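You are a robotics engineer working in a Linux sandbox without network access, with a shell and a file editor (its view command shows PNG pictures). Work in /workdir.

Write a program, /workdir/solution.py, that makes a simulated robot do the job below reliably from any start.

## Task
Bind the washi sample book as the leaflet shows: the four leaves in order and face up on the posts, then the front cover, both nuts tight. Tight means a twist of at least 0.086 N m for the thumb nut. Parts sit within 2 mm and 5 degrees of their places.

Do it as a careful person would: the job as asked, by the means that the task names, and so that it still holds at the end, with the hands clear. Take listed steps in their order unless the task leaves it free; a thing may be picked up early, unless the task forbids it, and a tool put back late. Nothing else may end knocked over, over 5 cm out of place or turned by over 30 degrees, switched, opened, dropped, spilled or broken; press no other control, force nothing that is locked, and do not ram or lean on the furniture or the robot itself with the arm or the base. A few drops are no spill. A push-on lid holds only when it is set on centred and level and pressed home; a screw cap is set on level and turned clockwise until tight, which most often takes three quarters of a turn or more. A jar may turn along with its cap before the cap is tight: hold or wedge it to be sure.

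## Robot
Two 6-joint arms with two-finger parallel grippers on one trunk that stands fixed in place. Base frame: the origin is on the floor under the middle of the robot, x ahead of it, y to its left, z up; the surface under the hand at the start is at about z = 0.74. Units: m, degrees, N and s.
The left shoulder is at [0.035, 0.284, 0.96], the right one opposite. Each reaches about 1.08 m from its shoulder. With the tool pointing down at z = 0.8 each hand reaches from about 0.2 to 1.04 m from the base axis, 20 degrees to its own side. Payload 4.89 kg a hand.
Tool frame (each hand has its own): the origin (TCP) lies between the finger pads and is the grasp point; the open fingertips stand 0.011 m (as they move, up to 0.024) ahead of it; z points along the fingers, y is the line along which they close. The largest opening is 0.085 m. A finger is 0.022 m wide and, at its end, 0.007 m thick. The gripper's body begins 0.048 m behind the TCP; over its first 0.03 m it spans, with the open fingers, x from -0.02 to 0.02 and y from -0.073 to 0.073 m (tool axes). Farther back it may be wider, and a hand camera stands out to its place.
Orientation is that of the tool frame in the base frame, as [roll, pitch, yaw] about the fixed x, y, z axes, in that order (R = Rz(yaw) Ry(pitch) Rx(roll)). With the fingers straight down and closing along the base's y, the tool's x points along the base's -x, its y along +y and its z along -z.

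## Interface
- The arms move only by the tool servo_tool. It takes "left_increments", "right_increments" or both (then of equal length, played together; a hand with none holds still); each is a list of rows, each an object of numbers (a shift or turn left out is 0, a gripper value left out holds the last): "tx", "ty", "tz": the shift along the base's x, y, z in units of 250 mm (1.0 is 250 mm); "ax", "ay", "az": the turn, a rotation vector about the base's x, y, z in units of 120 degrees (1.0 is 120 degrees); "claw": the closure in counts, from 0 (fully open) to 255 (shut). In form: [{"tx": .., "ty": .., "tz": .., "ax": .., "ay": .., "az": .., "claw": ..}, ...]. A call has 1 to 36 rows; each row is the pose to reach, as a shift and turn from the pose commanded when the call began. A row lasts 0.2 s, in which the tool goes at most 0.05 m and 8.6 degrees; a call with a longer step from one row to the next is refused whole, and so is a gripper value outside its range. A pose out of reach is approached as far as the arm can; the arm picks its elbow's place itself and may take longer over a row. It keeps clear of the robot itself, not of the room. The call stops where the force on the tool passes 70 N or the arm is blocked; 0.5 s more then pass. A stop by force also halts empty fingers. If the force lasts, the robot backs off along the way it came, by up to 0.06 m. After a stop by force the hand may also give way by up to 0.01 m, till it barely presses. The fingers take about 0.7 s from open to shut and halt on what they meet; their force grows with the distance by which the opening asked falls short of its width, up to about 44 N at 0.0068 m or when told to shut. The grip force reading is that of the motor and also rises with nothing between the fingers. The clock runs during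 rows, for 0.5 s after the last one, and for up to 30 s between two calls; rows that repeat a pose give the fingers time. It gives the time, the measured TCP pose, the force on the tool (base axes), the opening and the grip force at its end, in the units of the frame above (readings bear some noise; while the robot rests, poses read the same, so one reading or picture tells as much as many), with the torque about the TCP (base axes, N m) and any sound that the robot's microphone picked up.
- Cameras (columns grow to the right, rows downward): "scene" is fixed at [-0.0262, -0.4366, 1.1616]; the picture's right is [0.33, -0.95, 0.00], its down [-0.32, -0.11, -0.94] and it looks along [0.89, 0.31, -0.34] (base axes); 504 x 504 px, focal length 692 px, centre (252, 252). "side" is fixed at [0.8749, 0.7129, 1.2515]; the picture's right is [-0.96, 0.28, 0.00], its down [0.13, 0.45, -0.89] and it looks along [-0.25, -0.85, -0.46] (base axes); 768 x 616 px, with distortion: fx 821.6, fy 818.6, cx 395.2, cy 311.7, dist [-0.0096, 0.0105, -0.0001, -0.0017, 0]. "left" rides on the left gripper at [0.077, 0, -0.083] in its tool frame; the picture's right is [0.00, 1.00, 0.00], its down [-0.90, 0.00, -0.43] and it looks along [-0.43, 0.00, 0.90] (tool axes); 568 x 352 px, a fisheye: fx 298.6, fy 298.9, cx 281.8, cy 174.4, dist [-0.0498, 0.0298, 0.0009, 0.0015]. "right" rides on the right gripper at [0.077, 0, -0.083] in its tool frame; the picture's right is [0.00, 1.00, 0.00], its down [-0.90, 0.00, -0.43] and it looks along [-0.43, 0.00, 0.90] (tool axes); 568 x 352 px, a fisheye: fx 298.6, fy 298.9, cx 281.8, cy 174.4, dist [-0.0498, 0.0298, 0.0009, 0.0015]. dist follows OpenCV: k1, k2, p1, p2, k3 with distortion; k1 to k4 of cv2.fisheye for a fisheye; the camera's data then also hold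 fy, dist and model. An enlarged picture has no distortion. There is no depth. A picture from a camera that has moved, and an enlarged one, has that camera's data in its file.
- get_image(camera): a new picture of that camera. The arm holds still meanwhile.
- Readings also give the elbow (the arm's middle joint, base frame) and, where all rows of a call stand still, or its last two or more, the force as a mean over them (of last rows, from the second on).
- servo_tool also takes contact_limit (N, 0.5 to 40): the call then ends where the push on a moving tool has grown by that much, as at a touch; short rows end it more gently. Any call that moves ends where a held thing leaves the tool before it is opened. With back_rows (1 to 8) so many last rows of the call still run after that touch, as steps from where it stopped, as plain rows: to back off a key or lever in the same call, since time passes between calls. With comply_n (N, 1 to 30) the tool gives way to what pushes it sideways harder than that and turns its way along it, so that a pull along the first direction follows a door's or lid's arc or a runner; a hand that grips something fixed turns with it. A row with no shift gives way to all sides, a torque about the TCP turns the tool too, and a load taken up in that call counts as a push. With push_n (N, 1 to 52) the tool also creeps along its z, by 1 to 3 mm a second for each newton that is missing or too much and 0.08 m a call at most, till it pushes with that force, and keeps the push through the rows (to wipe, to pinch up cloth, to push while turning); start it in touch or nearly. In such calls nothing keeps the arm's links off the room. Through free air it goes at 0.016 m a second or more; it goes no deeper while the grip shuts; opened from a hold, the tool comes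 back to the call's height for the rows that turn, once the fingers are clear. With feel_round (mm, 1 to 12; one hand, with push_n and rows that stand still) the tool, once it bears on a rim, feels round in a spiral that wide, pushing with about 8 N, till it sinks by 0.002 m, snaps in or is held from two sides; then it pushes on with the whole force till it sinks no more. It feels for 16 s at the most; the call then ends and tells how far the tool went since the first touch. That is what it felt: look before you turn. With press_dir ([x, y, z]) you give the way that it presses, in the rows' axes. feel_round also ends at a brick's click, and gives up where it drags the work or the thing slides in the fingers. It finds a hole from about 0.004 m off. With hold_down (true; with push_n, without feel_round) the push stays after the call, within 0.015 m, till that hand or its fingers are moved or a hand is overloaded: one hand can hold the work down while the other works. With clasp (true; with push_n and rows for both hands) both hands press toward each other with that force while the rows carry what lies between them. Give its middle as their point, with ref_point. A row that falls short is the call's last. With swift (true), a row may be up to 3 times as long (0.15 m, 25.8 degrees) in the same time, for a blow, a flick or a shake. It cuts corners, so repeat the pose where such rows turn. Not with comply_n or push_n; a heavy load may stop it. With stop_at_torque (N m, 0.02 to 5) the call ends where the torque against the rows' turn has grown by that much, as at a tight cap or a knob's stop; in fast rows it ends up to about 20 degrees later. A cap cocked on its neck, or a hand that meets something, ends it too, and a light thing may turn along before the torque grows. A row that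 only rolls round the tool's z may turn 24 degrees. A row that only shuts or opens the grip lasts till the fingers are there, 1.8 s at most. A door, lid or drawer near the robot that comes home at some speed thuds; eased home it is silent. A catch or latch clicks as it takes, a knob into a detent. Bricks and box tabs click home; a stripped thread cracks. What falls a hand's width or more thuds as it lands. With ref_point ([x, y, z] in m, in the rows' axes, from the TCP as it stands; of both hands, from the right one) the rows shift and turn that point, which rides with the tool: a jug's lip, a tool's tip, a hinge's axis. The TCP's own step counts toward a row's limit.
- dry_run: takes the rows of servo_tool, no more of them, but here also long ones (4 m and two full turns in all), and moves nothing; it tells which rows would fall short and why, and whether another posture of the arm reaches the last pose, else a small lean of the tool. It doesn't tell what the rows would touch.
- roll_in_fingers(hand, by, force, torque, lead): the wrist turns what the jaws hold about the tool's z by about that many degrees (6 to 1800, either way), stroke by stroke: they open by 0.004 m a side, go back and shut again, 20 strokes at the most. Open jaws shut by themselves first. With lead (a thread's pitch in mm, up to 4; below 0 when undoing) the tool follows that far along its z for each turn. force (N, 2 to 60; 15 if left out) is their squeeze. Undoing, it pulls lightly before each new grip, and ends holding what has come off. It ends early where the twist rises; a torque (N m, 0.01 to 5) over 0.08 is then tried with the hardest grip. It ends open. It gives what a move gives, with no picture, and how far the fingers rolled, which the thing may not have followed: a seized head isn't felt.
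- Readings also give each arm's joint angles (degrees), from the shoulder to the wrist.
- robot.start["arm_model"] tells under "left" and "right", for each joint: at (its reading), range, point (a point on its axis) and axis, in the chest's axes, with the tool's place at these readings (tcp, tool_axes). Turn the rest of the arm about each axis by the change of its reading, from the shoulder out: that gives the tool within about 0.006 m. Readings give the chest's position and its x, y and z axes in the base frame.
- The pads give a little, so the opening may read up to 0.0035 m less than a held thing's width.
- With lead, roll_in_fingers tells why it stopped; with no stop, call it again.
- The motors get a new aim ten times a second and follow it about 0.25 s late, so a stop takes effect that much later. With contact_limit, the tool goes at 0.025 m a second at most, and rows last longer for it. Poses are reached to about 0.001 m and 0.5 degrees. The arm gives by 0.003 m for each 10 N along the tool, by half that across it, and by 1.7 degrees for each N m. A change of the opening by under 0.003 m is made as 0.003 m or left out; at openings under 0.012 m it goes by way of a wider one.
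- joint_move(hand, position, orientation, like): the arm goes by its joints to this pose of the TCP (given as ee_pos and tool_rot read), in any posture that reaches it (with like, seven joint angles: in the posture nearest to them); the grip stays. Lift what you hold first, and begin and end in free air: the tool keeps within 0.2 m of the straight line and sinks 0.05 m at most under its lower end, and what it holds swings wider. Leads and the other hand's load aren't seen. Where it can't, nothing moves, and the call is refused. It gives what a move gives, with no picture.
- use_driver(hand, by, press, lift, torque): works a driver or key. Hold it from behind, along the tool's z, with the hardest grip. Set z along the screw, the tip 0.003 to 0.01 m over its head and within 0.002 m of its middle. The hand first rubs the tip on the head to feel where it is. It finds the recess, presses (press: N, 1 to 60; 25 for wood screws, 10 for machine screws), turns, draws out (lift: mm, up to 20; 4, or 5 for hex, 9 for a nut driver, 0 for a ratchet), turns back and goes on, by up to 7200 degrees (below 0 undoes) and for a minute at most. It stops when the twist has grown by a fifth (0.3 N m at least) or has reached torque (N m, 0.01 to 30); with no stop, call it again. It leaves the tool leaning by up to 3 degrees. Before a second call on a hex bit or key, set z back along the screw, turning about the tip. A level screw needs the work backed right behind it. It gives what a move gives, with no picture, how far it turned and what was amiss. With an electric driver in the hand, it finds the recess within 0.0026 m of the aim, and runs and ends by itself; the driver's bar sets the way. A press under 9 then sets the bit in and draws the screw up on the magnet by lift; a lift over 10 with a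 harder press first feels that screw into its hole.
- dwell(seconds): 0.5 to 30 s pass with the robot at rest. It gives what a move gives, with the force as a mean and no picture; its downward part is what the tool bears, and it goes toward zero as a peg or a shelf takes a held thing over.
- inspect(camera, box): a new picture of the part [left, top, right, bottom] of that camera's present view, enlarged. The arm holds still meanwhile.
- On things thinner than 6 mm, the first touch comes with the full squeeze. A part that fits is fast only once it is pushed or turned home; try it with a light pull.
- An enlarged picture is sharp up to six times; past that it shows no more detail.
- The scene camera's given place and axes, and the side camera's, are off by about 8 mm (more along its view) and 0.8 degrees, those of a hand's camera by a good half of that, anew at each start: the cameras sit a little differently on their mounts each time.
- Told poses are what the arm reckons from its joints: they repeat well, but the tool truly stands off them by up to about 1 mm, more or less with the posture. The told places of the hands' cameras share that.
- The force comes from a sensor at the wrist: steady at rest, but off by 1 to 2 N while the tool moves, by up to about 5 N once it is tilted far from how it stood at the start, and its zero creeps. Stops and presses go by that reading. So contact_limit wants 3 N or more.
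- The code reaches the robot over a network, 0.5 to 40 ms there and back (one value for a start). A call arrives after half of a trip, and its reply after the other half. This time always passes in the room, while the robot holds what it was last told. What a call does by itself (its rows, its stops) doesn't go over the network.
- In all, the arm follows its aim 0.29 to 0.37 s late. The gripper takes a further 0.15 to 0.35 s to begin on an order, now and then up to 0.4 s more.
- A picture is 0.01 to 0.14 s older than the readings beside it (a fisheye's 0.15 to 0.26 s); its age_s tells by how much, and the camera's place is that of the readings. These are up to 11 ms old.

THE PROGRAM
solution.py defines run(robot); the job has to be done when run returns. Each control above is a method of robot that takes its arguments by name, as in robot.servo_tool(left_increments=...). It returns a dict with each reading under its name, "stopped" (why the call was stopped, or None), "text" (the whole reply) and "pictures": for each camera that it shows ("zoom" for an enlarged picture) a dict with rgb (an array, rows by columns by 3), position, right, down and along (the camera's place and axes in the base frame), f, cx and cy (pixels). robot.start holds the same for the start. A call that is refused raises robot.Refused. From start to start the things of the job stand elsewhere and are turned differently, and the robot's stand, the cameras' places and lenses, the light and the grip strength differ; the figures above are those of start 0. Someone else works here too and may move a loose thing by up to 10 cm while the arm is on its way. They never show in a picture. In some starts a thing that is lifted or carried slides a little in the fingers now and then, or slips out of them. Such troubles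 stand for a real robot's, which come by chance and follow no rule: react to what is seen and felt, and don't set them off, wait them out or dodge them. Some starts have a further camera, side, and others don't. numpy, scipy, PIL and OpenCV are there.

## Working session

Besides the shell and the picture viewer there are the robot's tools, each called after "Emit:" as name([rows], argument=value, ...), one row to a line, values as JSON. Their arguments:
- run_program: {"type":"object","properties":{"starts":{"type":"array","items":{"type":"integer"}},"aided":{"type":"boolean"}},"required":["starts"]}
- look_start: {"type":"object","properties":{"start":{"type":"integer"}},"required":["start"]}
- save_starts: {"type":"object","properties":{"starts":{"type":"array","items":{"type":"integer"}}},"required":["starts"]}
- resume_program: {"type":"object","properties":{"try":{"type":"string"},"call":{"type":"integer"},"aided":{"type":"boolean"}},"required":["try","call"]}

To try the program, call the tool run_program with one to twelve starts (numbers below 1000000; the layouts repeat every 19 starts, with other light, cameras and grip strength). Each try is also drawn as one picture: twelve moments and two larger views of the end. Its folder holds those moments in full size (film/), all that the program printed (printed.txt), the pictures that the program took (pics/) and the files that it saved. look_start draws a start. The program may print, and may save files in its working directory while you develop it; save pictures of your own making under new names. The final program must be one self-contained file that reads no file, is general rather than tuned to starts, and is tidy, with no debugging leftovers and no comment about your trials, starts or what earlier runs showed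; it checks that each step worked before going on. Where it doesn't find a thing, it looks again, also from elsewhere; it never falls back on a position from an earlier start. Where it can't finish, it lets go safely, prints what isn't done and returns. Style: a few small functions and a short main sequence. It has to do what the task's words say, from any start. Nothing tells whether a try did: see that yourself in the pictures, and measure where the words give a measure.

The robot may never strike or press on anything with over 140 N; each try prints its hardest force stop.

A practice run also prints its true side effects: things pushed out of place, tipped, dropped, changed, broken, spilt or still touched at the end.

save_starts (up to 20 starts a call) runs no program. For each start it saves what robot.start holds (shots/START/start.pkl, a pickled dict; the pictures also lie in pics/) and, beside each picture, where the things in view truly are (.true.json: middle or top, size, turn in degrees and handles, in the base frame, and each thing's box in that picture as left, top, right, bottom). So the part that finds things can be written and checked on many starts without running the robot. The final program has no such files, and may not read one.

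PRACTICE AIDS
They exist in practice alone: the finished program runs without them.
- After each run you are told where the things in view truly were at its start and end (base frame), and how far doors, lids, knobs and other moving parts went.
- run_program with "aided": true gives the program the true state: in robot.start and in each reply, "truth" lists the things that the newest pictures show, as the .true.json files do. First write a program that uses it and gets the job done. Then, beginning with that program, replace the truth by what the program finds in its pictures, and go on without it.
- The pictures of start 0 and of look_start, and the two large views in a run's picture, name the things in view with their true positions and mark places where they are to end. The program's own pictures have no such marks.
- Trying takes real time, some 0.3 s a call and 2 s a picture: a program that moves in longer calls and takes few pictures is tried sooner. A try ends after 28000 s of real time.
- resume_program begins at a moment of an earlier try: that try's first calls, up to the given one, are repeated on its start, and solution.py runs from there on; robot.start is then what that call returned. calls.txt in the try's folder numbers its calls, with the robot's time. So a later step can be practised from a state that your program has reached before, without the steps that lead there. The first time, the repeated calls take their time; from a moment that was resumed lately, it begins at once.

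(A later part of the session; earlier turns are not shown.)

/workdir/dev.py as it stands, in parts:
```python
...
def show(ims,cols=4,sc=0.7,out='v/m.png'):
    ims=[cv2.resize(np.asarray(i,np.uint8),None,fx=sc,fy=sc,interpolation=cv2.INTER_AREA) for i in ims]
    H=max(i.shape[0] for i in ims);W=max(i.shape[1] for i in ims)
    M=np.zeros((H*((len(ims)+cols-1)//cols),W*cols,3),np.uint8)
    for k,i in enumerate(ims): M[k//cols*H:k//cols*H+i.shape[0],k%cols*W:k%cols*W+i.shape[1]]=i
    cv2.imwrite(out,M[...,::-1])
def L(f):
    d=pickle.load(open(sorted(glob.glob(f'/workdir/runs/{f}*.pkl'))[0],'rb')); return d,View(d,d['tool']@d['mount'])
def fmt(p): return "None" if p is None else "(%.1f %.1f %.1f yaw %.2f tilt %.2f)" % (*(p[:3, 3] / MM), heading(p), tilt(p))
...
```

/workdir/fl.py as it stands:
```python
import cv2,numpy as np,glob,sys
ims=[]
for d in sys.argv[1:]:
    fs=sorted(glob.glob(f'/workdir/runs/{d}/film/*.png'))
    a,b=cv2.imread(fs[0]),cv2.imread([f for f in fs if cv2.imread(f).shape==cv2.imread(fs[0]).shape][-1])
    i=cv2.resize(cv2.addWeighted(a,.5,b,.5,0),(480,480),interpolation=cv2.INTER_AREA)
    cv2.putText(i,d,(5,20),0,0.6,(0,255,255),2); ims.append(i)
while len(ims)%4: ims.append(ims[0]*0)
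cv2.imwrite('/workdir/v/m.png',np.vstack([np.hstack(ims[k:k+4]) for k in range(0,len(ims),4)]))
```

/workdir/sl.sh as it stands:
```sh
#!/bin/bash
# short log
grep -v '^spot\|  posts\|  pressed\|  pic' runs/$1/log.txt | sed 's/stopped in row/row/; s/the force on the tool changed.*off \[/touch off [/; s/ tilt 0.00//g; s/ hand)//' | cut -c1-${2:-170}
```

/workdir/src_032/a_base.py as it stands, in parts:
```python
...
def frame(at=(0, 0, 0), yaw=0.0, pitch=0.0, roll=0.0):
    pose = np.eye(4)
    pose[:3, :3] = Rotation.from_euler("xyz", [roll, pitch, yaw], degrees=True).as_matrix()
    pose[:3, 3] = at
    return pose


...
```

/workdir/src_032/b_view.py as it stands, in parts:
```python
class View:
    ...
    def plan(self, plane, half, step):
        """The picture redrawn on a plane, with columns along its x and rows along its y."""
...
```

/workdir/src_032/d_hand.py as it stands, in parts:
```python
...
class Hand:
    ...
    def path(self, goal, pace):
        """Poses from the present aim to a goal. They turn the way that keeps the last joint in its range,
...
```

```bash
cd /workdir && ./st.sh 032_start29 032_start38 032_start40 032_start47; grep -n "nut over\|turned\|pressed" runs/032_start29/log.txt | tail -66 | cut -c1-170 | sed 's/ tilt [0-9.]*//; s/gap 0.0//'
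```

```text
== 032_start29
call(0.13) calr(0.12) SLIP@78.2 R | blue r180/18@13 SLIP@119.6 R | blue r180/18@0 SLIP@147.4 R | blue r180/18@-13 R SLIP@187.1 | blue l180/0@0 slide(-0,-1,6deg) low6.6 low11.7 low9.5 low8.4 SLIP@340.6 R | front r180/18@0 low9.7 | nut h(0.2,-0.2,16.8,0) sunk1.59 ....... 38T 13T 18T seat0.36 R | nut h(-0.2,0.2,17.6,0) sunk2.10 . 14T ... 43T . 248T 45F 45F 45F 45F 45F 45F 45F 17T 8T seat0.67 R
== 032_start38
call(0.15) calr(0.16) low14.1 low13.5 low13.1 SLIP@180.1 R | pink l180/0@26 R SLIP@262.2 R | pink l180/0@52 SLIP@305.4 R | pink l180/0@39 slide(0,-0,2deg) low0.7 R low1.4 low8.5 low7.8 | nut h(0.4,-0.1,17.6,0) sunk2.22 ....... 54T 45F 14T 13T seat0.18 R | nut h(0.8,-0.2,17.3,0) sunk2.14 ....... 63T 7T 8T seat0.30 R
== 032_start40
call(0.21) calr(0.14) SLIP@77.2 R | blue l180/18@-52 R SLIP@154.8 R | blue l180/18@13 SHORT@192.1 low13.4 low12.4 low10.0 low8.3 low7.2 | nut h(-0.3,-0.1,17.7,0) sunk1.77 ....... 35T 29T 1T seat0.51 R | nut SLIP@597.6 R | nut h(0.2,-0.1,17.4,0) sunk1.22 ....... 36T 13T 3T seat1.02 R
== 032_start47
call(0.16) calr(0.2) low12.5 low12.1 low10.3 low7.9 low7.6 | nut h(1.5,-0.2,17.2,0) sunk1.85 ....... 47T 35T 7T seat0.61 R | nut h(0.4,-0.1,17.7,0) sunk1.82 ....... 54T 43T 12T seat0.49 R
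258:  turned 305 False (635.5 24.4 790.9 yaw 57.20) F [1.0, -0.4, 6.9] T [-0.05, -0.06, 0.04] 172 grip 20.8
261:nut over seat 1.55 seated False proofs 0
262:  pressed (635.4 24.5 791.9 yaw 1.90) F [-2.1, -0.9, 9.0] T [-0.04, -0.03, -0.02] 176 grip 20.5
263:  turned 305 False (636.3 24.9 789.8 yaw 57.20) F [1.0, 1.1, 6.8] T [-0.05, -0.02, 0.02] 172 grip 20.3
266:nut over seat 0.90 seated False proofs 0
267:  pressed (636.7 24.6 791.2 yaw 2.30) F [-2.2, -1.3, 8.9] T [-0.05, 0.04, -0.01] 176 grip 20.1
269:  turned 38 True (637.1 24.8 790.4 yaw -35.70) F [-0.4, 0.2, 1.5] T [0.06, -0.02, -0.04] 172 grip 19.6
272:nut over seat 0.60 seated True proofs 0
273:  pressed (636.9 24.8 791.7 yaw 2.00) F [-4.3, -1.8, 15.4] T [-0.12, 0.05, -0.02] 176 grip 41.6
275:  turned 13 True (637.1 24.8 791.0 yaw -11.50) F [-0.1, 0.7, 2.3] T [0.01, 0.05, -0.04] 172 grip 41.2
278:nut over seat 0.30 seated True proofs 1
279:  pressed (637.0 24.7 790.6 yaw 2.60) F [-4.4, -2.2, 15.6] T [-0.08, 0.09, 0.01] 180 grip 41.6
281:  turned 18 True (637.6 24.4 789.3 yaw -15.00) F [-0.5, 0.4, 2.2] T [-0.05, -0.02, -0.04] 172 grip 41.3
284:nut over seat 0.36 seated True proofs 2
320:nut over seat 5.32 seated False proofs 0
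321:  pressed (725.2 34.5 795.5 yaw -44.90) F [-2.9, 1.3, 9.0] T [0.0, -0.08, 0.0] 176 grip 19.6
322:  turned 305 False (725.1 34.1 794.8 yaw 10.10) F [-3.3, 1.6, 8.7] T [-0.01, -0.05, -0.01] 176 grip 20.1
325:nut over seat 4.43 seated False proofs 0
326:  pressed (724.8 34.0 794.4 yaw -45.30) F [-3.0, 1.7, 8.4] T [-0.06, -0.08, -0.04] 176 grip 20.6
328:  turned 14 True (724.8 34.0 794.3 yaw -59.70) F [-1.4, 0.4, 1.8] T [-0.05, -0.17, -0.03] 176 grip 20.1
331:nut over seat 4.13 seated True proofs 0
332:  pressed (724.8 33.9 794.3 yaw -44.60) F [-2.2, 1.3, 7.9] T [0.01, 0.05, 0.0] 180 grip 19.8
333:  turned 305 False (724.9 33.9 793.6 yaw 10.30) F [-2.4, 1.4, 8.5] T [-0.03, 0.01, 0.04] 180 grip 20.2
336:nut over seat 4.04 seated False proofs 0
337:  pressed (725.7 33.4 794.3 yaw -44.70) F [-2.9, 1.4, 9.4] T [-0.03, -0.06, 0.01] 176 grip 20.0
338:  turned 305 False (725.4 34.0 792.4 yaw 10.30) F [-3.7, 3.8, 6.3] T [0.03, -0.16, 0.0] 176 grip 20.1
341:nut over seat 2.75 seated False proofs 0
342:  pressed (724.9 34.3 793.1 yaw -44.80) F [-3.0, 1.6, 8.0] T [-0.04, -0.07, -0.02] 176 grip 20.4
343:  turned 305 False (724.9 33.8 791.6 yaw 10.40) F [-3.5, 2.0, 8.4] T [-0.01, -0.04, 0.0] 172 grip 20.1
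346:nut over seat 2.55 seated False proofs 0
347:  pressed (725.2 33.7 792.9 yaw -44.90) F [-2.8, 1.7, 8.4] T [-0.03, -0.05, -0.05] 176 grip 20.6
349:  turned 43 True (725.0 33.4 792.1 yaw -87.40) F [-1.4, 0.6, 1.5] T [-0.04, -0.13, -0.02] 176 grip 20.2
352:nut over seat 2.32 seated True proofs 0
353:  pressed (725.5 33.2 792.2 yaw -44.70) F [-2.8, 1.7, 7.9] T [-0.05, -0.05, -0.02] 180 grip 20.1
354:  turned 305 False (725.5 33.6 790.8 yaw 10.50) F [-3.0, 1.3, 5.8] T [0.02, -0.06, 0.0] 180 grip 20.0
357:nut over seat 1.57 seated False proofs 0
358:  pressed (725.3 33.6 791.6 yaw -44.80) F [-2.8, 1.9, 8.3] T [-0.07, -0.03, -0.02] 180 grip 20.1
360:  turned 248 True (725.3 33.9 790.4 yaw 67.10) F [-0.6, 0.6, 0.2] T [0.0, -0.06, -0.02] 180 grip 19.9
363:nut over seat 0.91 seated True proofs 0
364:  pressed (725.5 33.5 791.4 yaw -44.90) F [-5.6, 2.3, 13.6] T [-0.03, -0.11, 0.0] 176 grip 41.8
365:  turned 45 False (725.4 33.4 791.1 yaw -89.70) F [-4.9, 1.8, 14.9] T [0.04, -0.05, 0.02] 176 grip 41.9
368:nut over seat 0.95 seated True proofs 0
369:  pressed (725.5 33.5 791.0 yaw -44.80) F [-4.4, 2.7, 13.8] T [-0.04, 0.02, -0.01] 180 grip 41.4
370:  turned 45 False (725.4 33.5 790.9 yaw -89.80) F [-4.7, 2.6, 13.7] T [-0.01, 0.04, 0.0] 180 grip 41.4
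373:nut over seat 0.78 seated True proofs 0
374:  pressed (725.5 33.5 791.0 yaw -44.80) F [-4.3, 2.5, 14.3] T [-0.01, 0.02, -0.01] 176 grip 41.2
375:  turned 45 False (725.4 33.3 790.8 yaw -89.90) F [-4.5, 2.6, 13.9] T [-0.01, 0.03, -0.02] 176 grip 42.5
378:nut over seat 0.93 seated True proofs 0
379:  pressed (725.5 33.4 790.9 yaw -45.00) F [-4.7, 2.7, 14.1] T [-0.02, -0.01, -0.02] 180 grip 41.9
380:  turned 45 False (725.4 33.3 790.7 yaw -89.80) F [-4.7, 2.6, 14.3] T [0.03, 0.03, -0.02] 180 grip 41.8
383:nut over seat 0.77 seated True proofs 0
384:  pressed (726.0 33.2 791.0 yaw -45.00) F [-4.7, 1.9, 14.2] T [0.02, -0.03, 0.0] 176 grip 41.5
385:  turned 45 False (725.7 33.0 790.7 yaw -89.80) F [-5.6, 2.2, 13.9] T [0.03, -0.06, 0.0] 176 grip 41.7
388:nut over seat 0.63 seated True proofs 0
389:  pressed (725.6 32.9 791.2 yaw -44.90) F [-4.5, 2.8, 13.7] T [-0.06, -0.01, -0.01] 180 grip 41.5
390:  turned 45 False (725.6 32.8 791.1 yaw -90.00) F [-7.3, 3.0, 14.9] T [-0.03, 0.04, 0.01] 180 grip 42.1
393:nut over seat 0.27 seated True proofs 0
394:  pressed (726.1 32.9 790.7 yaw -44.80) F [-4.6, 2.3, 13.9] T [-0.01, 0.03, 0.02] 176 grip 41.6
395:  turned 45 False (725.7 32.7 790.5 yaw -89.80) F [-5.1, -0.1, 14.0] T [0.01, -0.01, 0.04] 176 grip 41.9
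398:nut over seat 0.36 seated True proofs 0
399:  pressed (725.8 33.2 790.3 yaw -45.00) F [-4.9, 2.6, 14.5] T [-0.03, -0.06, -0.03] 180 grip 42.2
401:  turned 17 True (725.9 32.4 789.4 yaw -62.10) F [-0.9, 1.0, 1.3] T [-0.16, -0.01, -0.07] 176 grip 41.8
404:nut over seat 0.71 seated True proofs 1
405:  pressed (725.8 32.9 790.3 yaw -44.90) F [-4.7, 2.1, 11.4] T [-0.1, -0.04, 0.0] 180 grip 41.5
407:  turned 8 True (725.8 32.8 790.3 yaw -53.10) F [-1.2, -0.4, 0.8] T [0.07, -0.2, -0.09] 180 grip 41.4
410:nut over seat 0.67 seated True proofs 2
```

```bash
cd /workdir && python3 fl.py $(cd runs; ls -d 032_start*)
```

```text
(no output)
```

View /workdir/v/m.png

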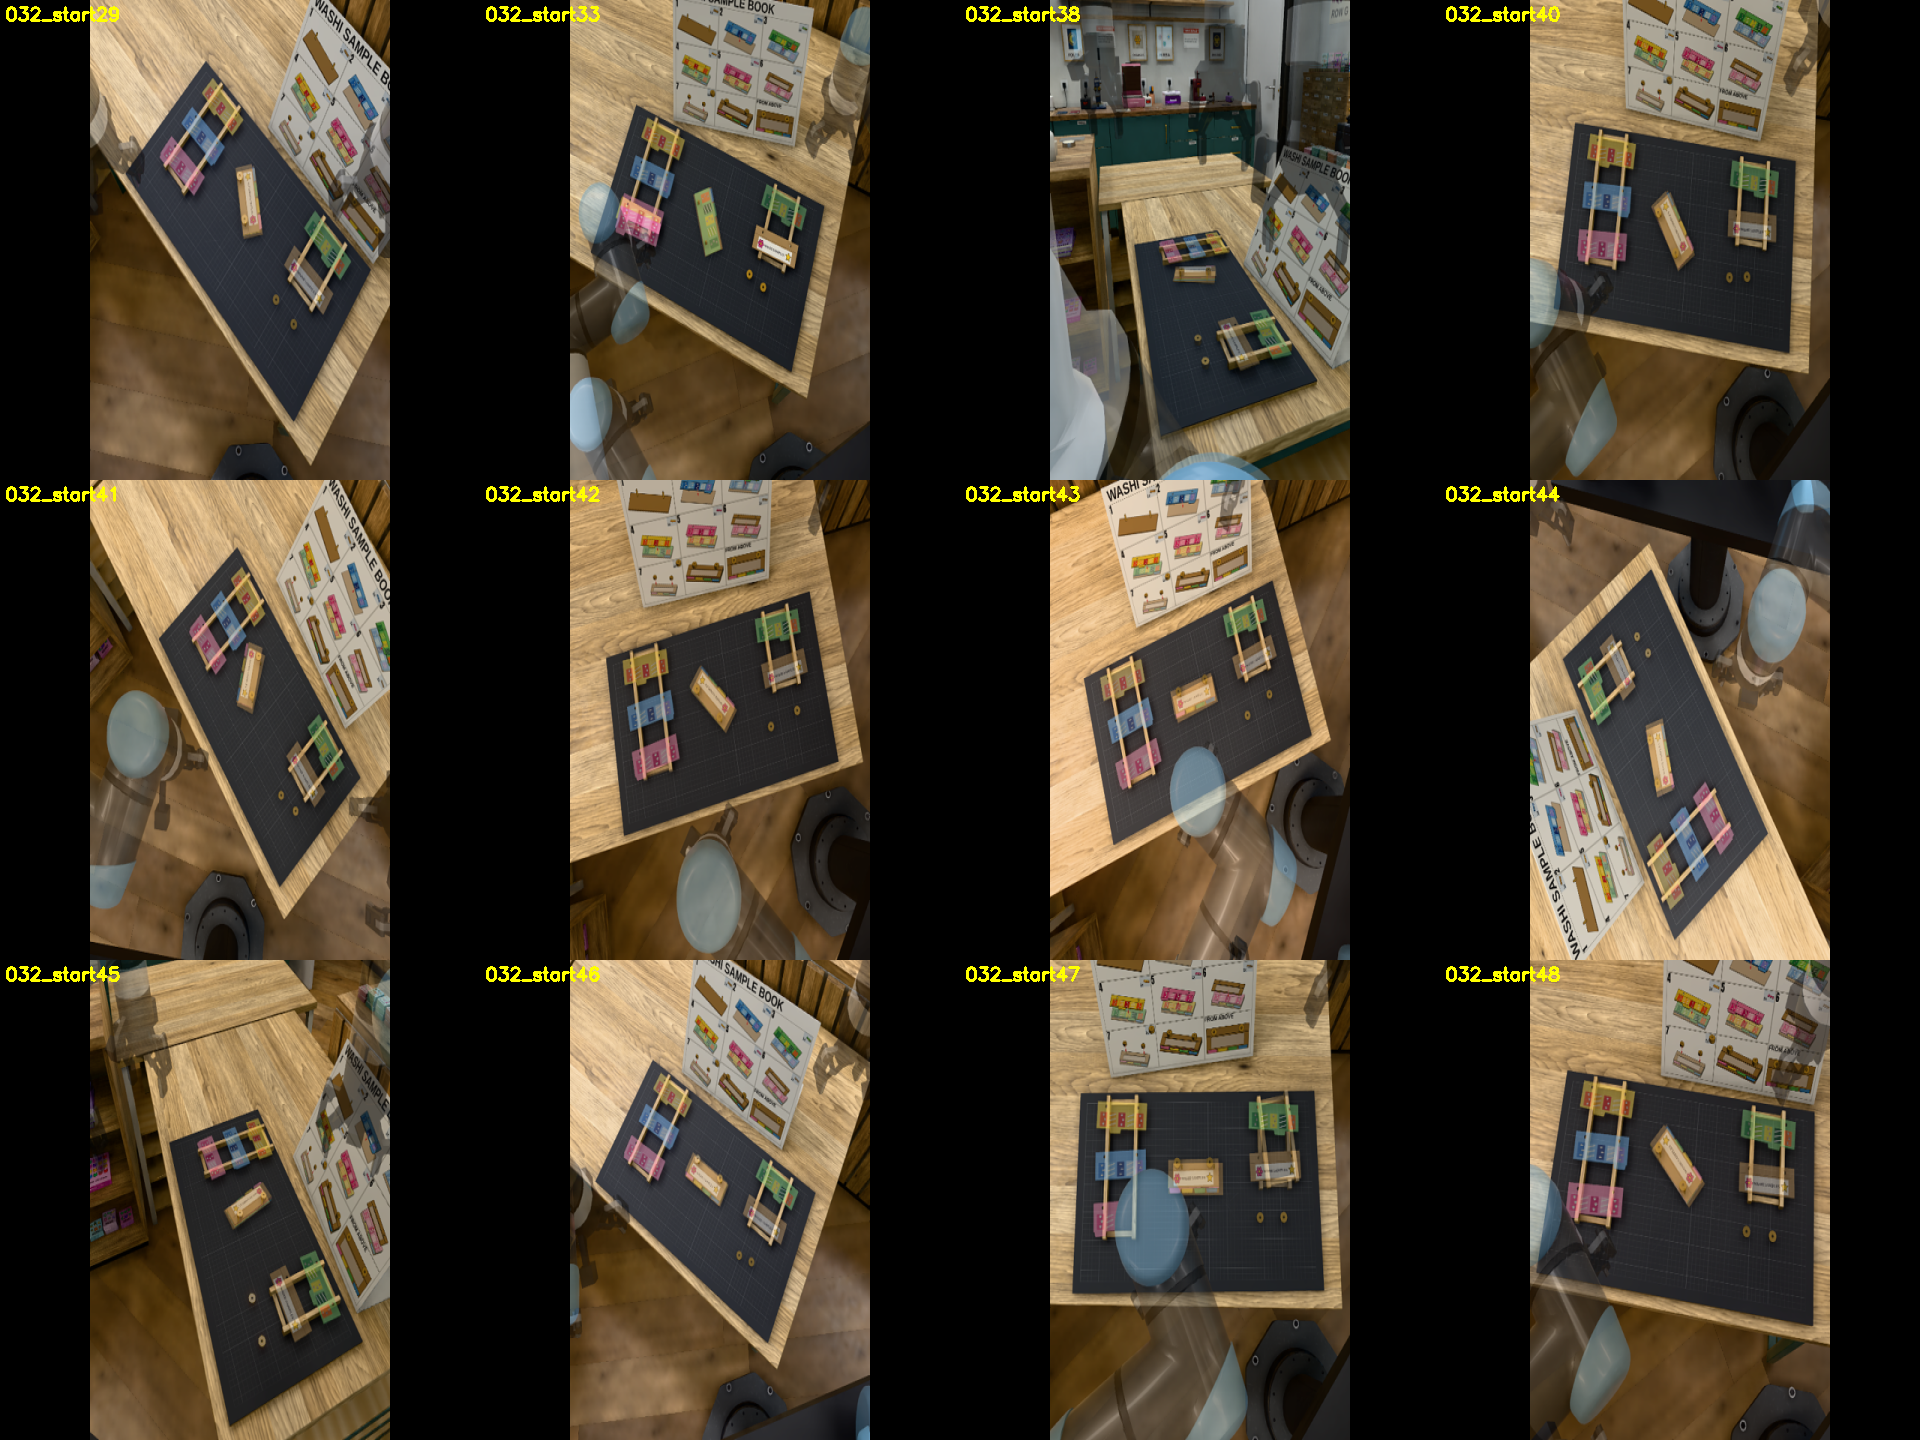

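```bash
cd /workdir && ./sl.sh 032_start47 150 | grep -v "measure\|aim\|  post\|book" | sed -n 1,40p; cat > t14.py <<'E'
from dev import *
fs=sorted(glob.glob('/workdir/runs/032_start47/film/*.png'))
print([os.path.basename(f) for f in fs])
show([cv2.imread(f)[...,::-1] for f in fs[:8]],4,0.55)
E
python3 t14.py
```

```text
mat (635.9 -0.2 748.0 yaw 46.00)
   STOP left 20.6 row 17 (left: touch off [ 0.55 -0.03 24.4 ] F [-0.5, -0.1, 1.0] T [0.05, -0.06, 0.02] gap 0.0184 grip 0.0
calib left [-7.29 -4.9   3.73] [-0.03 -0.08  0.08] (642.3 -14.0 751.1 yaw -134.08 tilt 0.10) [0.07 0.16 0.36]
   STOP right 47.2 row 16 (right: touch off [ 0.1   0.62 24.4 ] F [0.5, -0.1, 0.5] T [0.04, 0.02, 0.01] gap 0.0184 grip 0.0
calib right [ 2.49 -2.45 -9.88] [ 0.03 -0.32 -0.85] (642.3 -14.3 751.1 yaw -134.01 tilt 0.05) [0.09 0.2  0.28]
mat (635.9 -0.2 748.1 yaw 46.00)
preplan blue leaf left 0 0 0 0.87 [0 0 0 0 0 0]
on stack? (-215.3 19.8 11.1 yaw 1.88)
preplan blue leaf left 0 0 0 0.86 [0 0 0 0 0 0]
gripped sheet -0.1 F [-0.1, 0.0, 0.3] T [0.02, -0.05, 0.02] gap 0.0499 grip 16.8
held (0.0 0.4 16.4 yaw 0.04 tilt 0.10) -> (0.2 -0.3 16.3 yaw 0.16 tilt 0.31)
lowered 12.5 F [0.1, 0.0, 0.4] T [0.01, 0.01, 0.03] gap 0.0499 grip 17.5
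on stack? (-0.2 0.3 0.4 yaw -0.23)
preplan green leaf right 0 0 -13 0.90 [0 0 0 0 0]
on stack? (214.9 105.3 9.1 yaw -2.70)
preplan green leaf right 0 0 -13 0.90 [0 0 0 0 0]
gripped sheet -0.1 F [0.1, -0.1, 0.4] T [0.01, 0.0, 0.01] gap 0.0499 grip 17.1
held (13.7 0.2 16.4 yaw 0.03 tilt 0.10) -> (14.0 -0.1 16.1 yaw 0.17 tilt 0.17)
lowered 12.1 F [-0.3, -0.4, 0.0] T [0.06, -0.04, 0.02] gap 0.0499 grip 17.2
on stack? (-0.0 0.1 0.4 yaw 0.13)
preplan yellow leaf left 180 0 13 1.10 [0 0 0 0 0]
on stack? (-215.4 108.8 7.2 yaw -1.91)
preplan yellow leaf left 0 0 13 1.09 [0 0 0 0 0]
gripped sheet -0.1 F [0.3, -0.4, 0.0] T [0.06, 0.01, 0.02] gap 0.0499 grip 17.7
held (-12.8 -0.2 16.3 yaw -0.14 tilt 0.10) -> (-12.3 -0.3 16.2 yaw 0.23 tilt 0.43)
lowered 10.3 F [0.1, -0.9, -0.1] T [0.14, 0.0, 0.02] gap 0.0499 grip 18.1
on stack? (-0.4 -0.1 0.6 yaw 0.02)
preplan pink leaf left 0 0 0 0.77 [0 0 0 0 0 0]
on stack? (-214.2 -71.4 5.0 yaw 3.21)
preplan pink leaf left 0 0 0 0.76 [0 0 0 0 0 0]
gripped sheet -0.1 F [0.0, -0.5, -0.1] T [0.06, -0.01, 0.02] gap 0.0499 grip 17.8
held (-0.3 -0.3 15.9 yaw -0.07 tilt 0.32) -> (-0.2 -0.2 15.9 yaw -0.06 tilt 0.54)
lowered 7.9 F [0.1, -0.6, -0.2] T [0.09, 0.02, 0.01] gap 0.0499 grip 17.8
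on stack? (-0.1 -0.1 0.8 yaw -0.06)
preplan front cover right 0 0 0 0.76 [0 0 0 0 0 0 0 0 0]
on stack? (214.9 16.5 2.9 yaw 2.40)
preplan front cover right 0 0 0 0.76 [0 0 0 0 0 0 0 0 0]
gripped sheet -0.1 F [-0.1, -0.1, 0.0] T [0.03, -0.02, 0.0] gap 0.0499 grip 17.4
held (0.6 0.0 16.3 yaw 0.18 tilt 0.14) -> (1.3 -0.1 16.1 yaw 0.31 tilt 0.53)
lowered 7.6 F [-0.4, -0.4, 0.5] T [0.04, -0.06, 0.0] gap 0.0499 grip 18.0
['00_0s.png', '01_29s.png', '02_58s.png', '03_99s.png', '04_125s.png', '05_162s.png', '06_203s.png', '07_257s.png', '08_343s.png', '09_484s.png', '10_601s.png', '11_711s.png']
```

View /workdir/v/m.png

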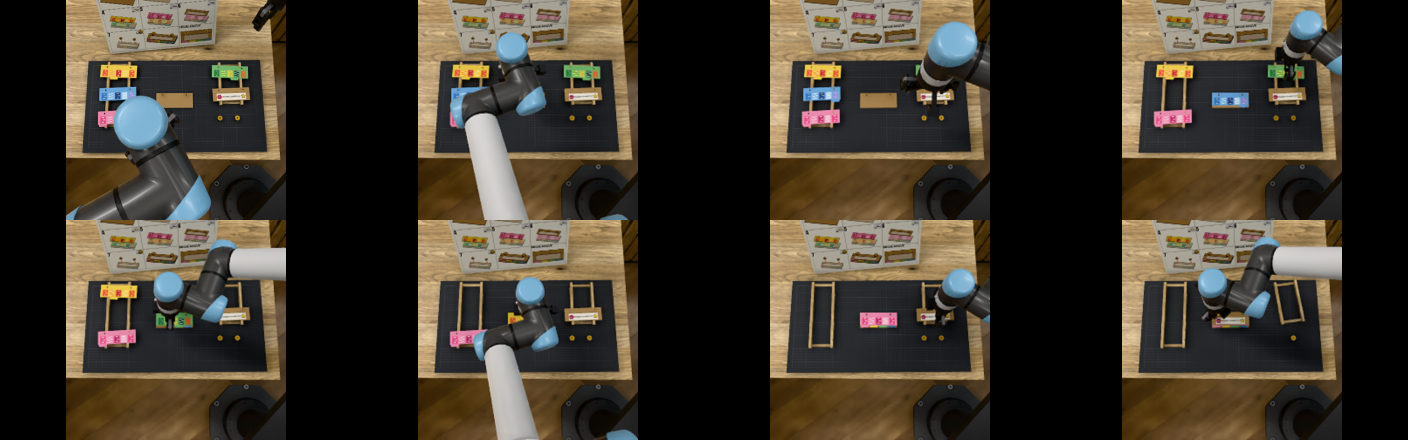

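```bash
cd /workdir && grep -n "pic \|nutgrip\|spot thumb" runs/032_start47/log.txt | sed -n 20,34p | cut -c1-260; cat > t14.py <<'E'
from dev import *
ims=[]
for n in range(21,29):
    d,v=L('032_start47/p%03d'%n); ims.append(d['rgb']); print(n,fmt(d['tool']),d['gap'])
show(ims,4,0.6)
E
python3 t14.py
```

```text
98:  pic 20 see_bound left 191.5 land [-0.06  0.1   0.27]
103:  pic 21 find_sheet right 201.3 land [ 0.37  0.38 -0.1 ]
108:  pic 22 thread_sheet right 212.8 land [ 1.11  0.64 -0.53]
118:  pic 23 see_bound right 224.9 land [ 0.54  0.42 -0.33]
121:spot thumb nut [('(469.7 -84.5 759.1 yaw 46.00 tilt 0.00)', 0.92), ('(424.6 -131.2 759.1 yaw 46.00 tilt 0.00)', 0.91), ('(791.6 112.1 759.1 yaw 46.00 tilt 0.00)', 0.56), ('(827.0 151.6 759.1 yaw 46.00 tilt 0.00)', 0.51)]
122:  pic 24 look_down right 228.7 land [0.33 0.44 0.28]
125:nutgrip -155 18 0 cost 0.00
126:  pic 25 stands_upright right 232.3 land [0.58 0.48 0.1 ]
129:  pic 26 set_nut right 243.5 land [0.63 0.2  0.2 ]
134:  pic 27 set_nut right 245.8 land [0.27 0.25 0.27]
142:  pic 28 screw_down right 257.1 land [1.08 0.86 0.11]
147:  pic 29 screw_down right 280.8 land [ 0.4   0.75 -0.11]
152:  pic 30 screw_down right 303.5 land [0.84 0.56 0.01]
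157:  pic 31 screw_down right 326.8 land [ 0.88  0.97 -0.23]
162:  pic 32 screw_down right 350.0 land [ 0.24  0.9  -0.19]
21 (503.6 -180.4 821.2 yaw -134.00 tilt 0.10) 0.0851
22 (605.1 58.8 800.9 yaw -134.20 tilt 0.32) 0.0499
23 (643.9 -14.0 816.1 yaw -133.70 tilt 0.82) 0.0624
24 (504.8 -70.5 801.2 yaw -155.40 tilt 24.80) 0.0851
25 (471.3 -84.0 812.0 yaw -155.40 tilt 0.14) 0.0504
26 (675.8 -45.5 812.3 yaw 136.30 tilt 0.22) 0.0176
27 (697.7 -4.7 803.9 yaw 136.30 tilt 0.22) 0.0176
28 (686.1 7.6 796.0 yaw -1.00 tilt 0.22) 0.0301
```

View /workdir/v/m.png

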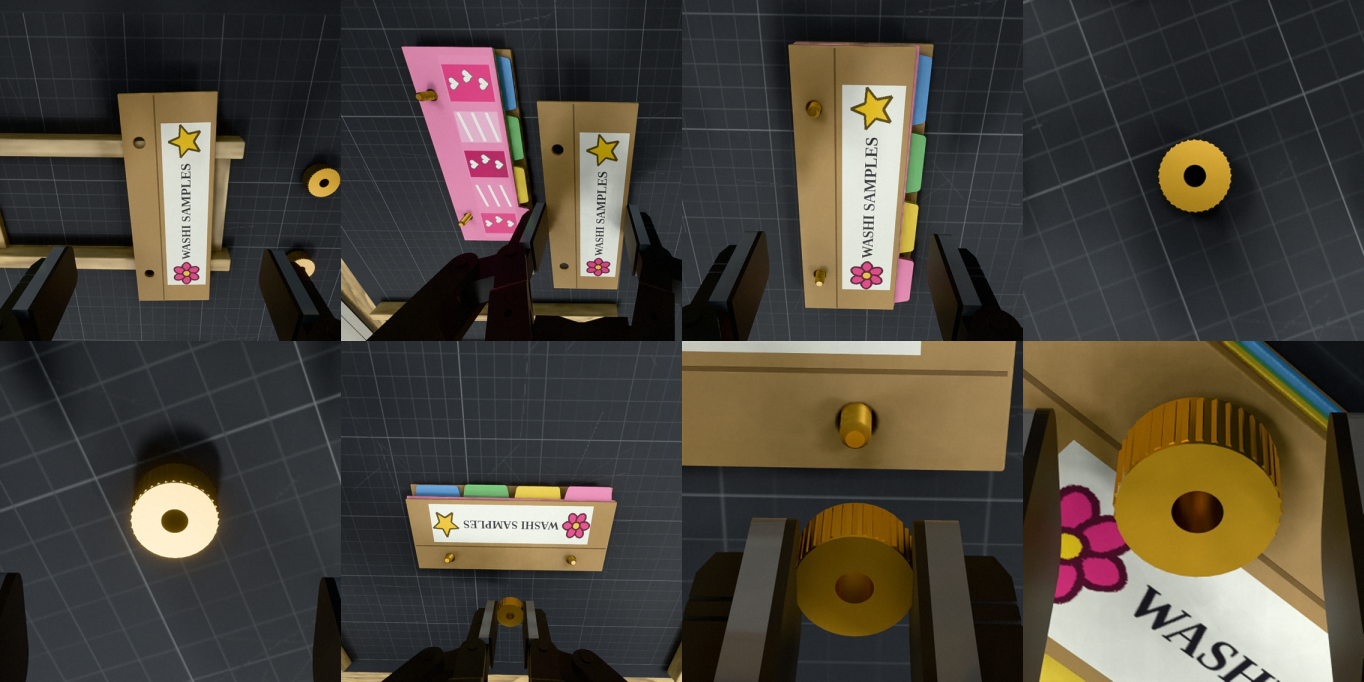

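```bash
cd /workdir && cat > t14.py <<'E'
from dev import *
ims=[]
for n in (8,21,22,23):
    d,v=L('032_start47/p%03d'%n); ims.append(np.clip(v.plan(frame((0.57,-0.13,0.762),46),0.2,0.0008),0,255))
import json
fs=sorted(glob.glob('/workdir/runs/032_start47/p*.pkl')); print([os.path.basename(f) for f in fs[36:42]])
show(ims,4,0.7)
E
python3 t14.py; sed -n 84,104p runs/032_start47/calls.txt | tr '\n' ';'; grep -n "STOP" runs/032_start47/log.txt | cut -c1-120 | head
```

```text
['p037_screw_down.pkl', 'p038_screw_down.pkl', 'p039_check_book.pkl', 'p040_survey.pkl', 'p041_look_down.pkl', 'p042_survey.pkl']
84 183.3 s servo_tool;85 184.6 s servo_tool;86 187.3 s servo_tool;87 189.2 s servo_tool;88 191.5 s servo_tool;89 191.6 s inspect;90 194.3 s servo_tool;91 197.9 s servo_tool;92 201.3 s servo_tool;93 201.3 s inspect;94 203.2 s servo_tool;95 205.3 s servo_tool;96 207.4 s servo_tool;97 209.3 s servo_tool;98 212.8 s servo_tool;99 212.8 s inspect;100 215.6 s servo_tool;101 216.9 s servo_tool;102 218.0 s servo_tool;103 220.5 s servo_tool;104 222.6 s servo_tool;8:   STOP left 20.6 stopped in row 17 (left hand): the force on the tool changed by as much as was asked; the commanded 
17:   STOP right 47.2 stopped in row 16 (right hand): the force on the tool changed by as much as was asked; the command
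140:   STOP right 250.5 stopped in row 8 (right hand): the force on the tool changed by as much as was asked; the comman
181:   STOP right 421.1 stopped in row 7 (right hand): the torque grew by the amount asked; the commanded pose is now th
187:   STOP right 435.4 stopped in row 15 (right hand): the torque grew by the amount asked; the commanded pose is now t
193:   STOP right 445.9 stopped in row 4 (right hand): the torque grew by the amount asked; the commanded pose is now th
230:   STOP right 505.2 stopped in row 8 (right hand): the force on the tool changed by as much as was asked; the comman
271:   STOP right 666.4 stopped in row 8 (right hand): the torque grew by the amount asked; the commanded pose is now th
277:   STOP right 681.3 stopped in row 16 (right hand): the torque grew by the amount asked; the commanded pose is now t
283:   STOP right 692.0 stopped in row 6 (right hand): the torque grew by the amount asked; the commanded pose is now th
```

View /workdir/v/m.png

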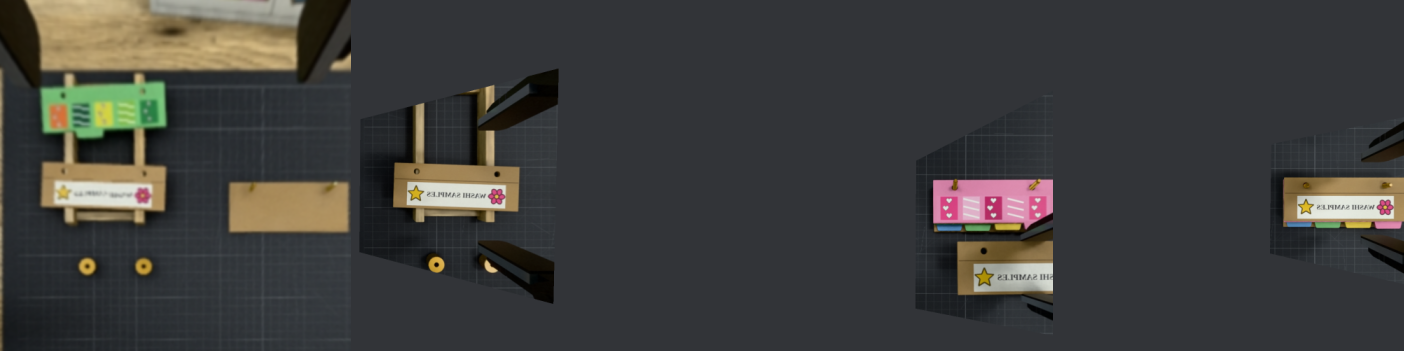

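```bash
cd /workdir && cat > t14.py <<'E'
from dev import *
ims=[]
# the crossbar of the empty short rest from two different wide views, redrawn at several heights
A=[L('032_start47/p%03d'%n)[1] for n in (40,42)]
for z in (0.752,0.756,0.759,0.762):
    ps=[np.clip(v.plan(frame((0.55,-0.13,z),46),0.12,0.0005),0,255) for v in A]
    ims.append(np.dstack([ps[0].mean(-1),ps[1].mean(-1),ps[1].mean(-1)]))
d,v=L('032_start47/p021'); ims.append(cv2.resize(d['rgb'][130:480,230:460],None,fx=1.4,fy=1.4))
ims.append(cv2.resize(A[0].picture['rgb'],None,fx=0.85,fy=0.85));ims.append(cv2.resize(A[1].picture['rgb'],None,fx=0.85,fy=0.85))
show(ims,4,0.8)
E
python3 t14.py
```

```text
(no output)
```

View /workdir/v/m.png

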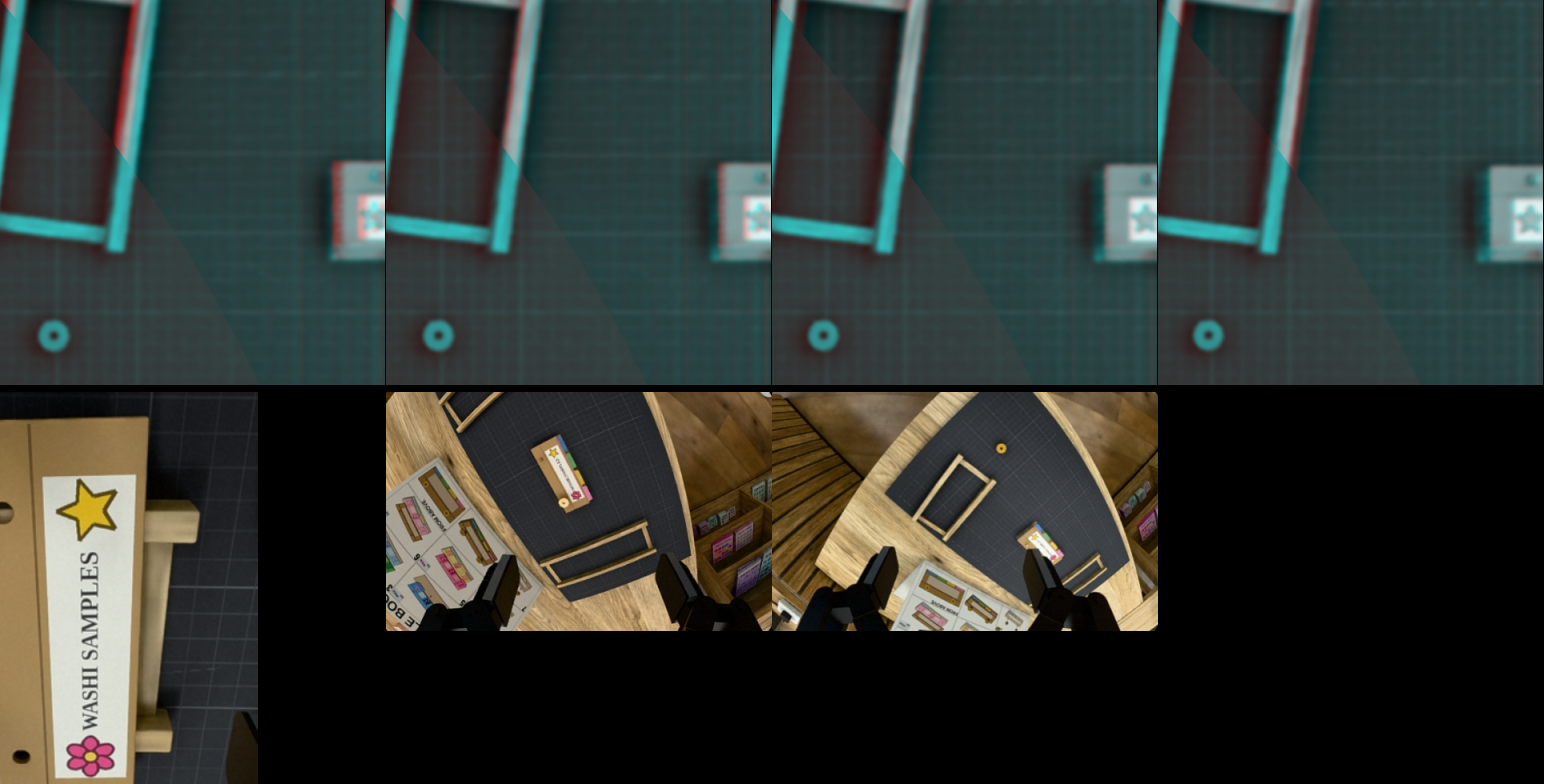

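```bash
cd /workdir && grep -h -A0 "SHORT" runs/033_start*/log.txt runs/032_start*/log.txt runs/031_start*/log.txt | cut -c1-90; grep -B12 -A22 "121.4 SHORT" runs/033_start3/log.txt | grep -v "spot\|measure" | cut -c1-170
```

```text
   STOP left 121.4 SHORT off [-26.16 -19.56   0.53] F [0.1, 0.0, -0.5] T [0.02, 0.0, 0.03]
--
   STOP left 129.9 SHORT off [ -1.5   1.1 -18.8] F [0.3, -0.1, 0.0] T [0.0, 0.03, 0.03] ga
--
   STOP left 304.9 SHORT off [35.5  83.71  0.06] F [0.0, 0.2, 0.1] T [-0.02, 0.01, 0.0] ga
--
   STOP left 313.4 SHORT off [ -1.1   2.  -20.5] F [0.3, 0.0, 0.2] T [0.0, 0.05, 0.02] gap
--
   STOP left 443.1 SHORT off [-52.33   5.84  -1.39] F [0.1, -0.2, -0.4] T [0.03, 0.0, 0.02
--
   STOP left 451.9 SHORT off [ -1.   -0.1 -20.1] F [-0.2, 0.4, -0.1] T [-0.05, -0.02, -0.0
--
   STOP left 112.3 SHORT off [-17.62 -11.26  -0.9 ] F [0.2, 2.3, 0.3] T [-0.29, -0.05, 0.1
--
   STOP left 192.1 SHORT off [ -0.8   0.8 -12.3] F [1.1, -1.6, -2.0] T [0.33, 0.23, 0.01] 
--
   STOP right 471.9 SHORT off [-99.71 -32.61  34.11] F [0.1, 3.5, 2.6] T [-0.41, -0.03, 0.
--
   STOP right 472.8 SHORT off [-97.96  -9.34  34.01] F [-1.5, 2.2, 3.1] T [-0.37, -0.11, -
--
   STOP right 505.3 SHORT off [-101.34  -29.55   34.81] F [0.6, 2.4, 0.8] T [-0.3, 0.01, 0
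--
   STOP right 139.4 SHORT off [ 78.34 -51.66  -5.08] F [0.9, 0.9, 0.2] T [-0.14, 0.15, 0.0
--
   STOP right 141.3 SHORT off [136.55 -23.53  -1.52] F [1.9, 0.1, 0.9] T [-0.04, 0.26, 0.0
   STOP right 142.7 SHORT off [121.85 -21.83   5.28] F [1.4, 0.4, 0.9] T [-0.07, 0.19, 0.0
--
   STOP left 194.5 SHORT off [-120.27   17.15   -4.27] F [-0.4, -0.1, -0.5] T [0.01, -0.05
   STOP left 201.9 SHORT off [137.75  68.66  15.  ] F [-0.1, 0.0, -0.1] T [0.01, 0.0, -0.0
--
   STOP left 203.0 SHORT off [ -1.9   0.8 -10.3] F [0.2, 0.3, 0.7] T [-0.02, 0.0, 0.01] ga
on stack? (-0.7 -2.3 12.5 yaw 0.63 tilt 20.47)
plan blue leaf left 0 -18 -13 2.67 [0.86 0.85 0.53 0.16 0.21 0.25]
  over stack
gripped sheet 0.1 F [0.0, 0.5, 0.7] T [-0.05, 0.01, -0.02] gap 0.0476 grip 18.2
RECOVER
   STOP left 121.4 SHORT off [-26.16 -19.56   0.53] F [0.1, 0.0, -0.5] T [0.02, 0.0, 0.03] gap 0.0476 grip 18.1
   STOP left 124.7 stopped in row 14 (left hand): the force on the tool changed by as much as was asked; the commanded pose now l off [0.2  0.2  7.48] F [0.9, -0.4, -0.6]
   STOP left 129.9 SHORT off [ -1.5   1.1 -18.8] F [0.3, -0.1, 0.0] T [0.0, 0.03, 0.03] gap 0.0603 grip 0.1
  pic 13 check_book right 139.1 land [-0.07  0.97 -0.4 ]
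  post [ 0.25 -0.1   0.  ] margin 1.53
  post [-0.15 -0.1   0.  ] margin 1.80
  book (762.3 -46.2 750.6 yaw 167.55 tilt 0.00) -> (762.0 -46.1 750.4 yaw 167.53 tilt 0.00)
  pic 14 survey right 143.6 land [-0.4  0.7 -0.1]
mat (706.6 -70.7 747.6 yaw 45.00 tilt 0.00)
  pic 15 survey left 150.6 land [ 0.  -0.4 -1.7]
mat (706.6 -70.7 748.7 yaw 45.00 tilt 0.00)
  pic 16 survey right 158.7 land [-0.1  0.9 -0.4]
mat (706.6 -70.7 747.6 yaw 45.00 tilt 0.00)
preplan blue leaf left 0 0 0 0.98 [0 0 0 0 0 0]
  pic 17 find_sheet left 167.7 land [ 0.28 -0.48 -0.3 ]
on stack? (-80.7 -100.0 12.2 yaw 49.30 tilt 0.00)
plan blue leaf left 0 0 -13 1.11 [0.39 0.   0.   0.   0.27 0.52]
gripped sheet 0.0 F [-0.4, 0.3, 0.7] T [-0.06, -0.05, 0.01] gap 0.0500 grip 18.5
```

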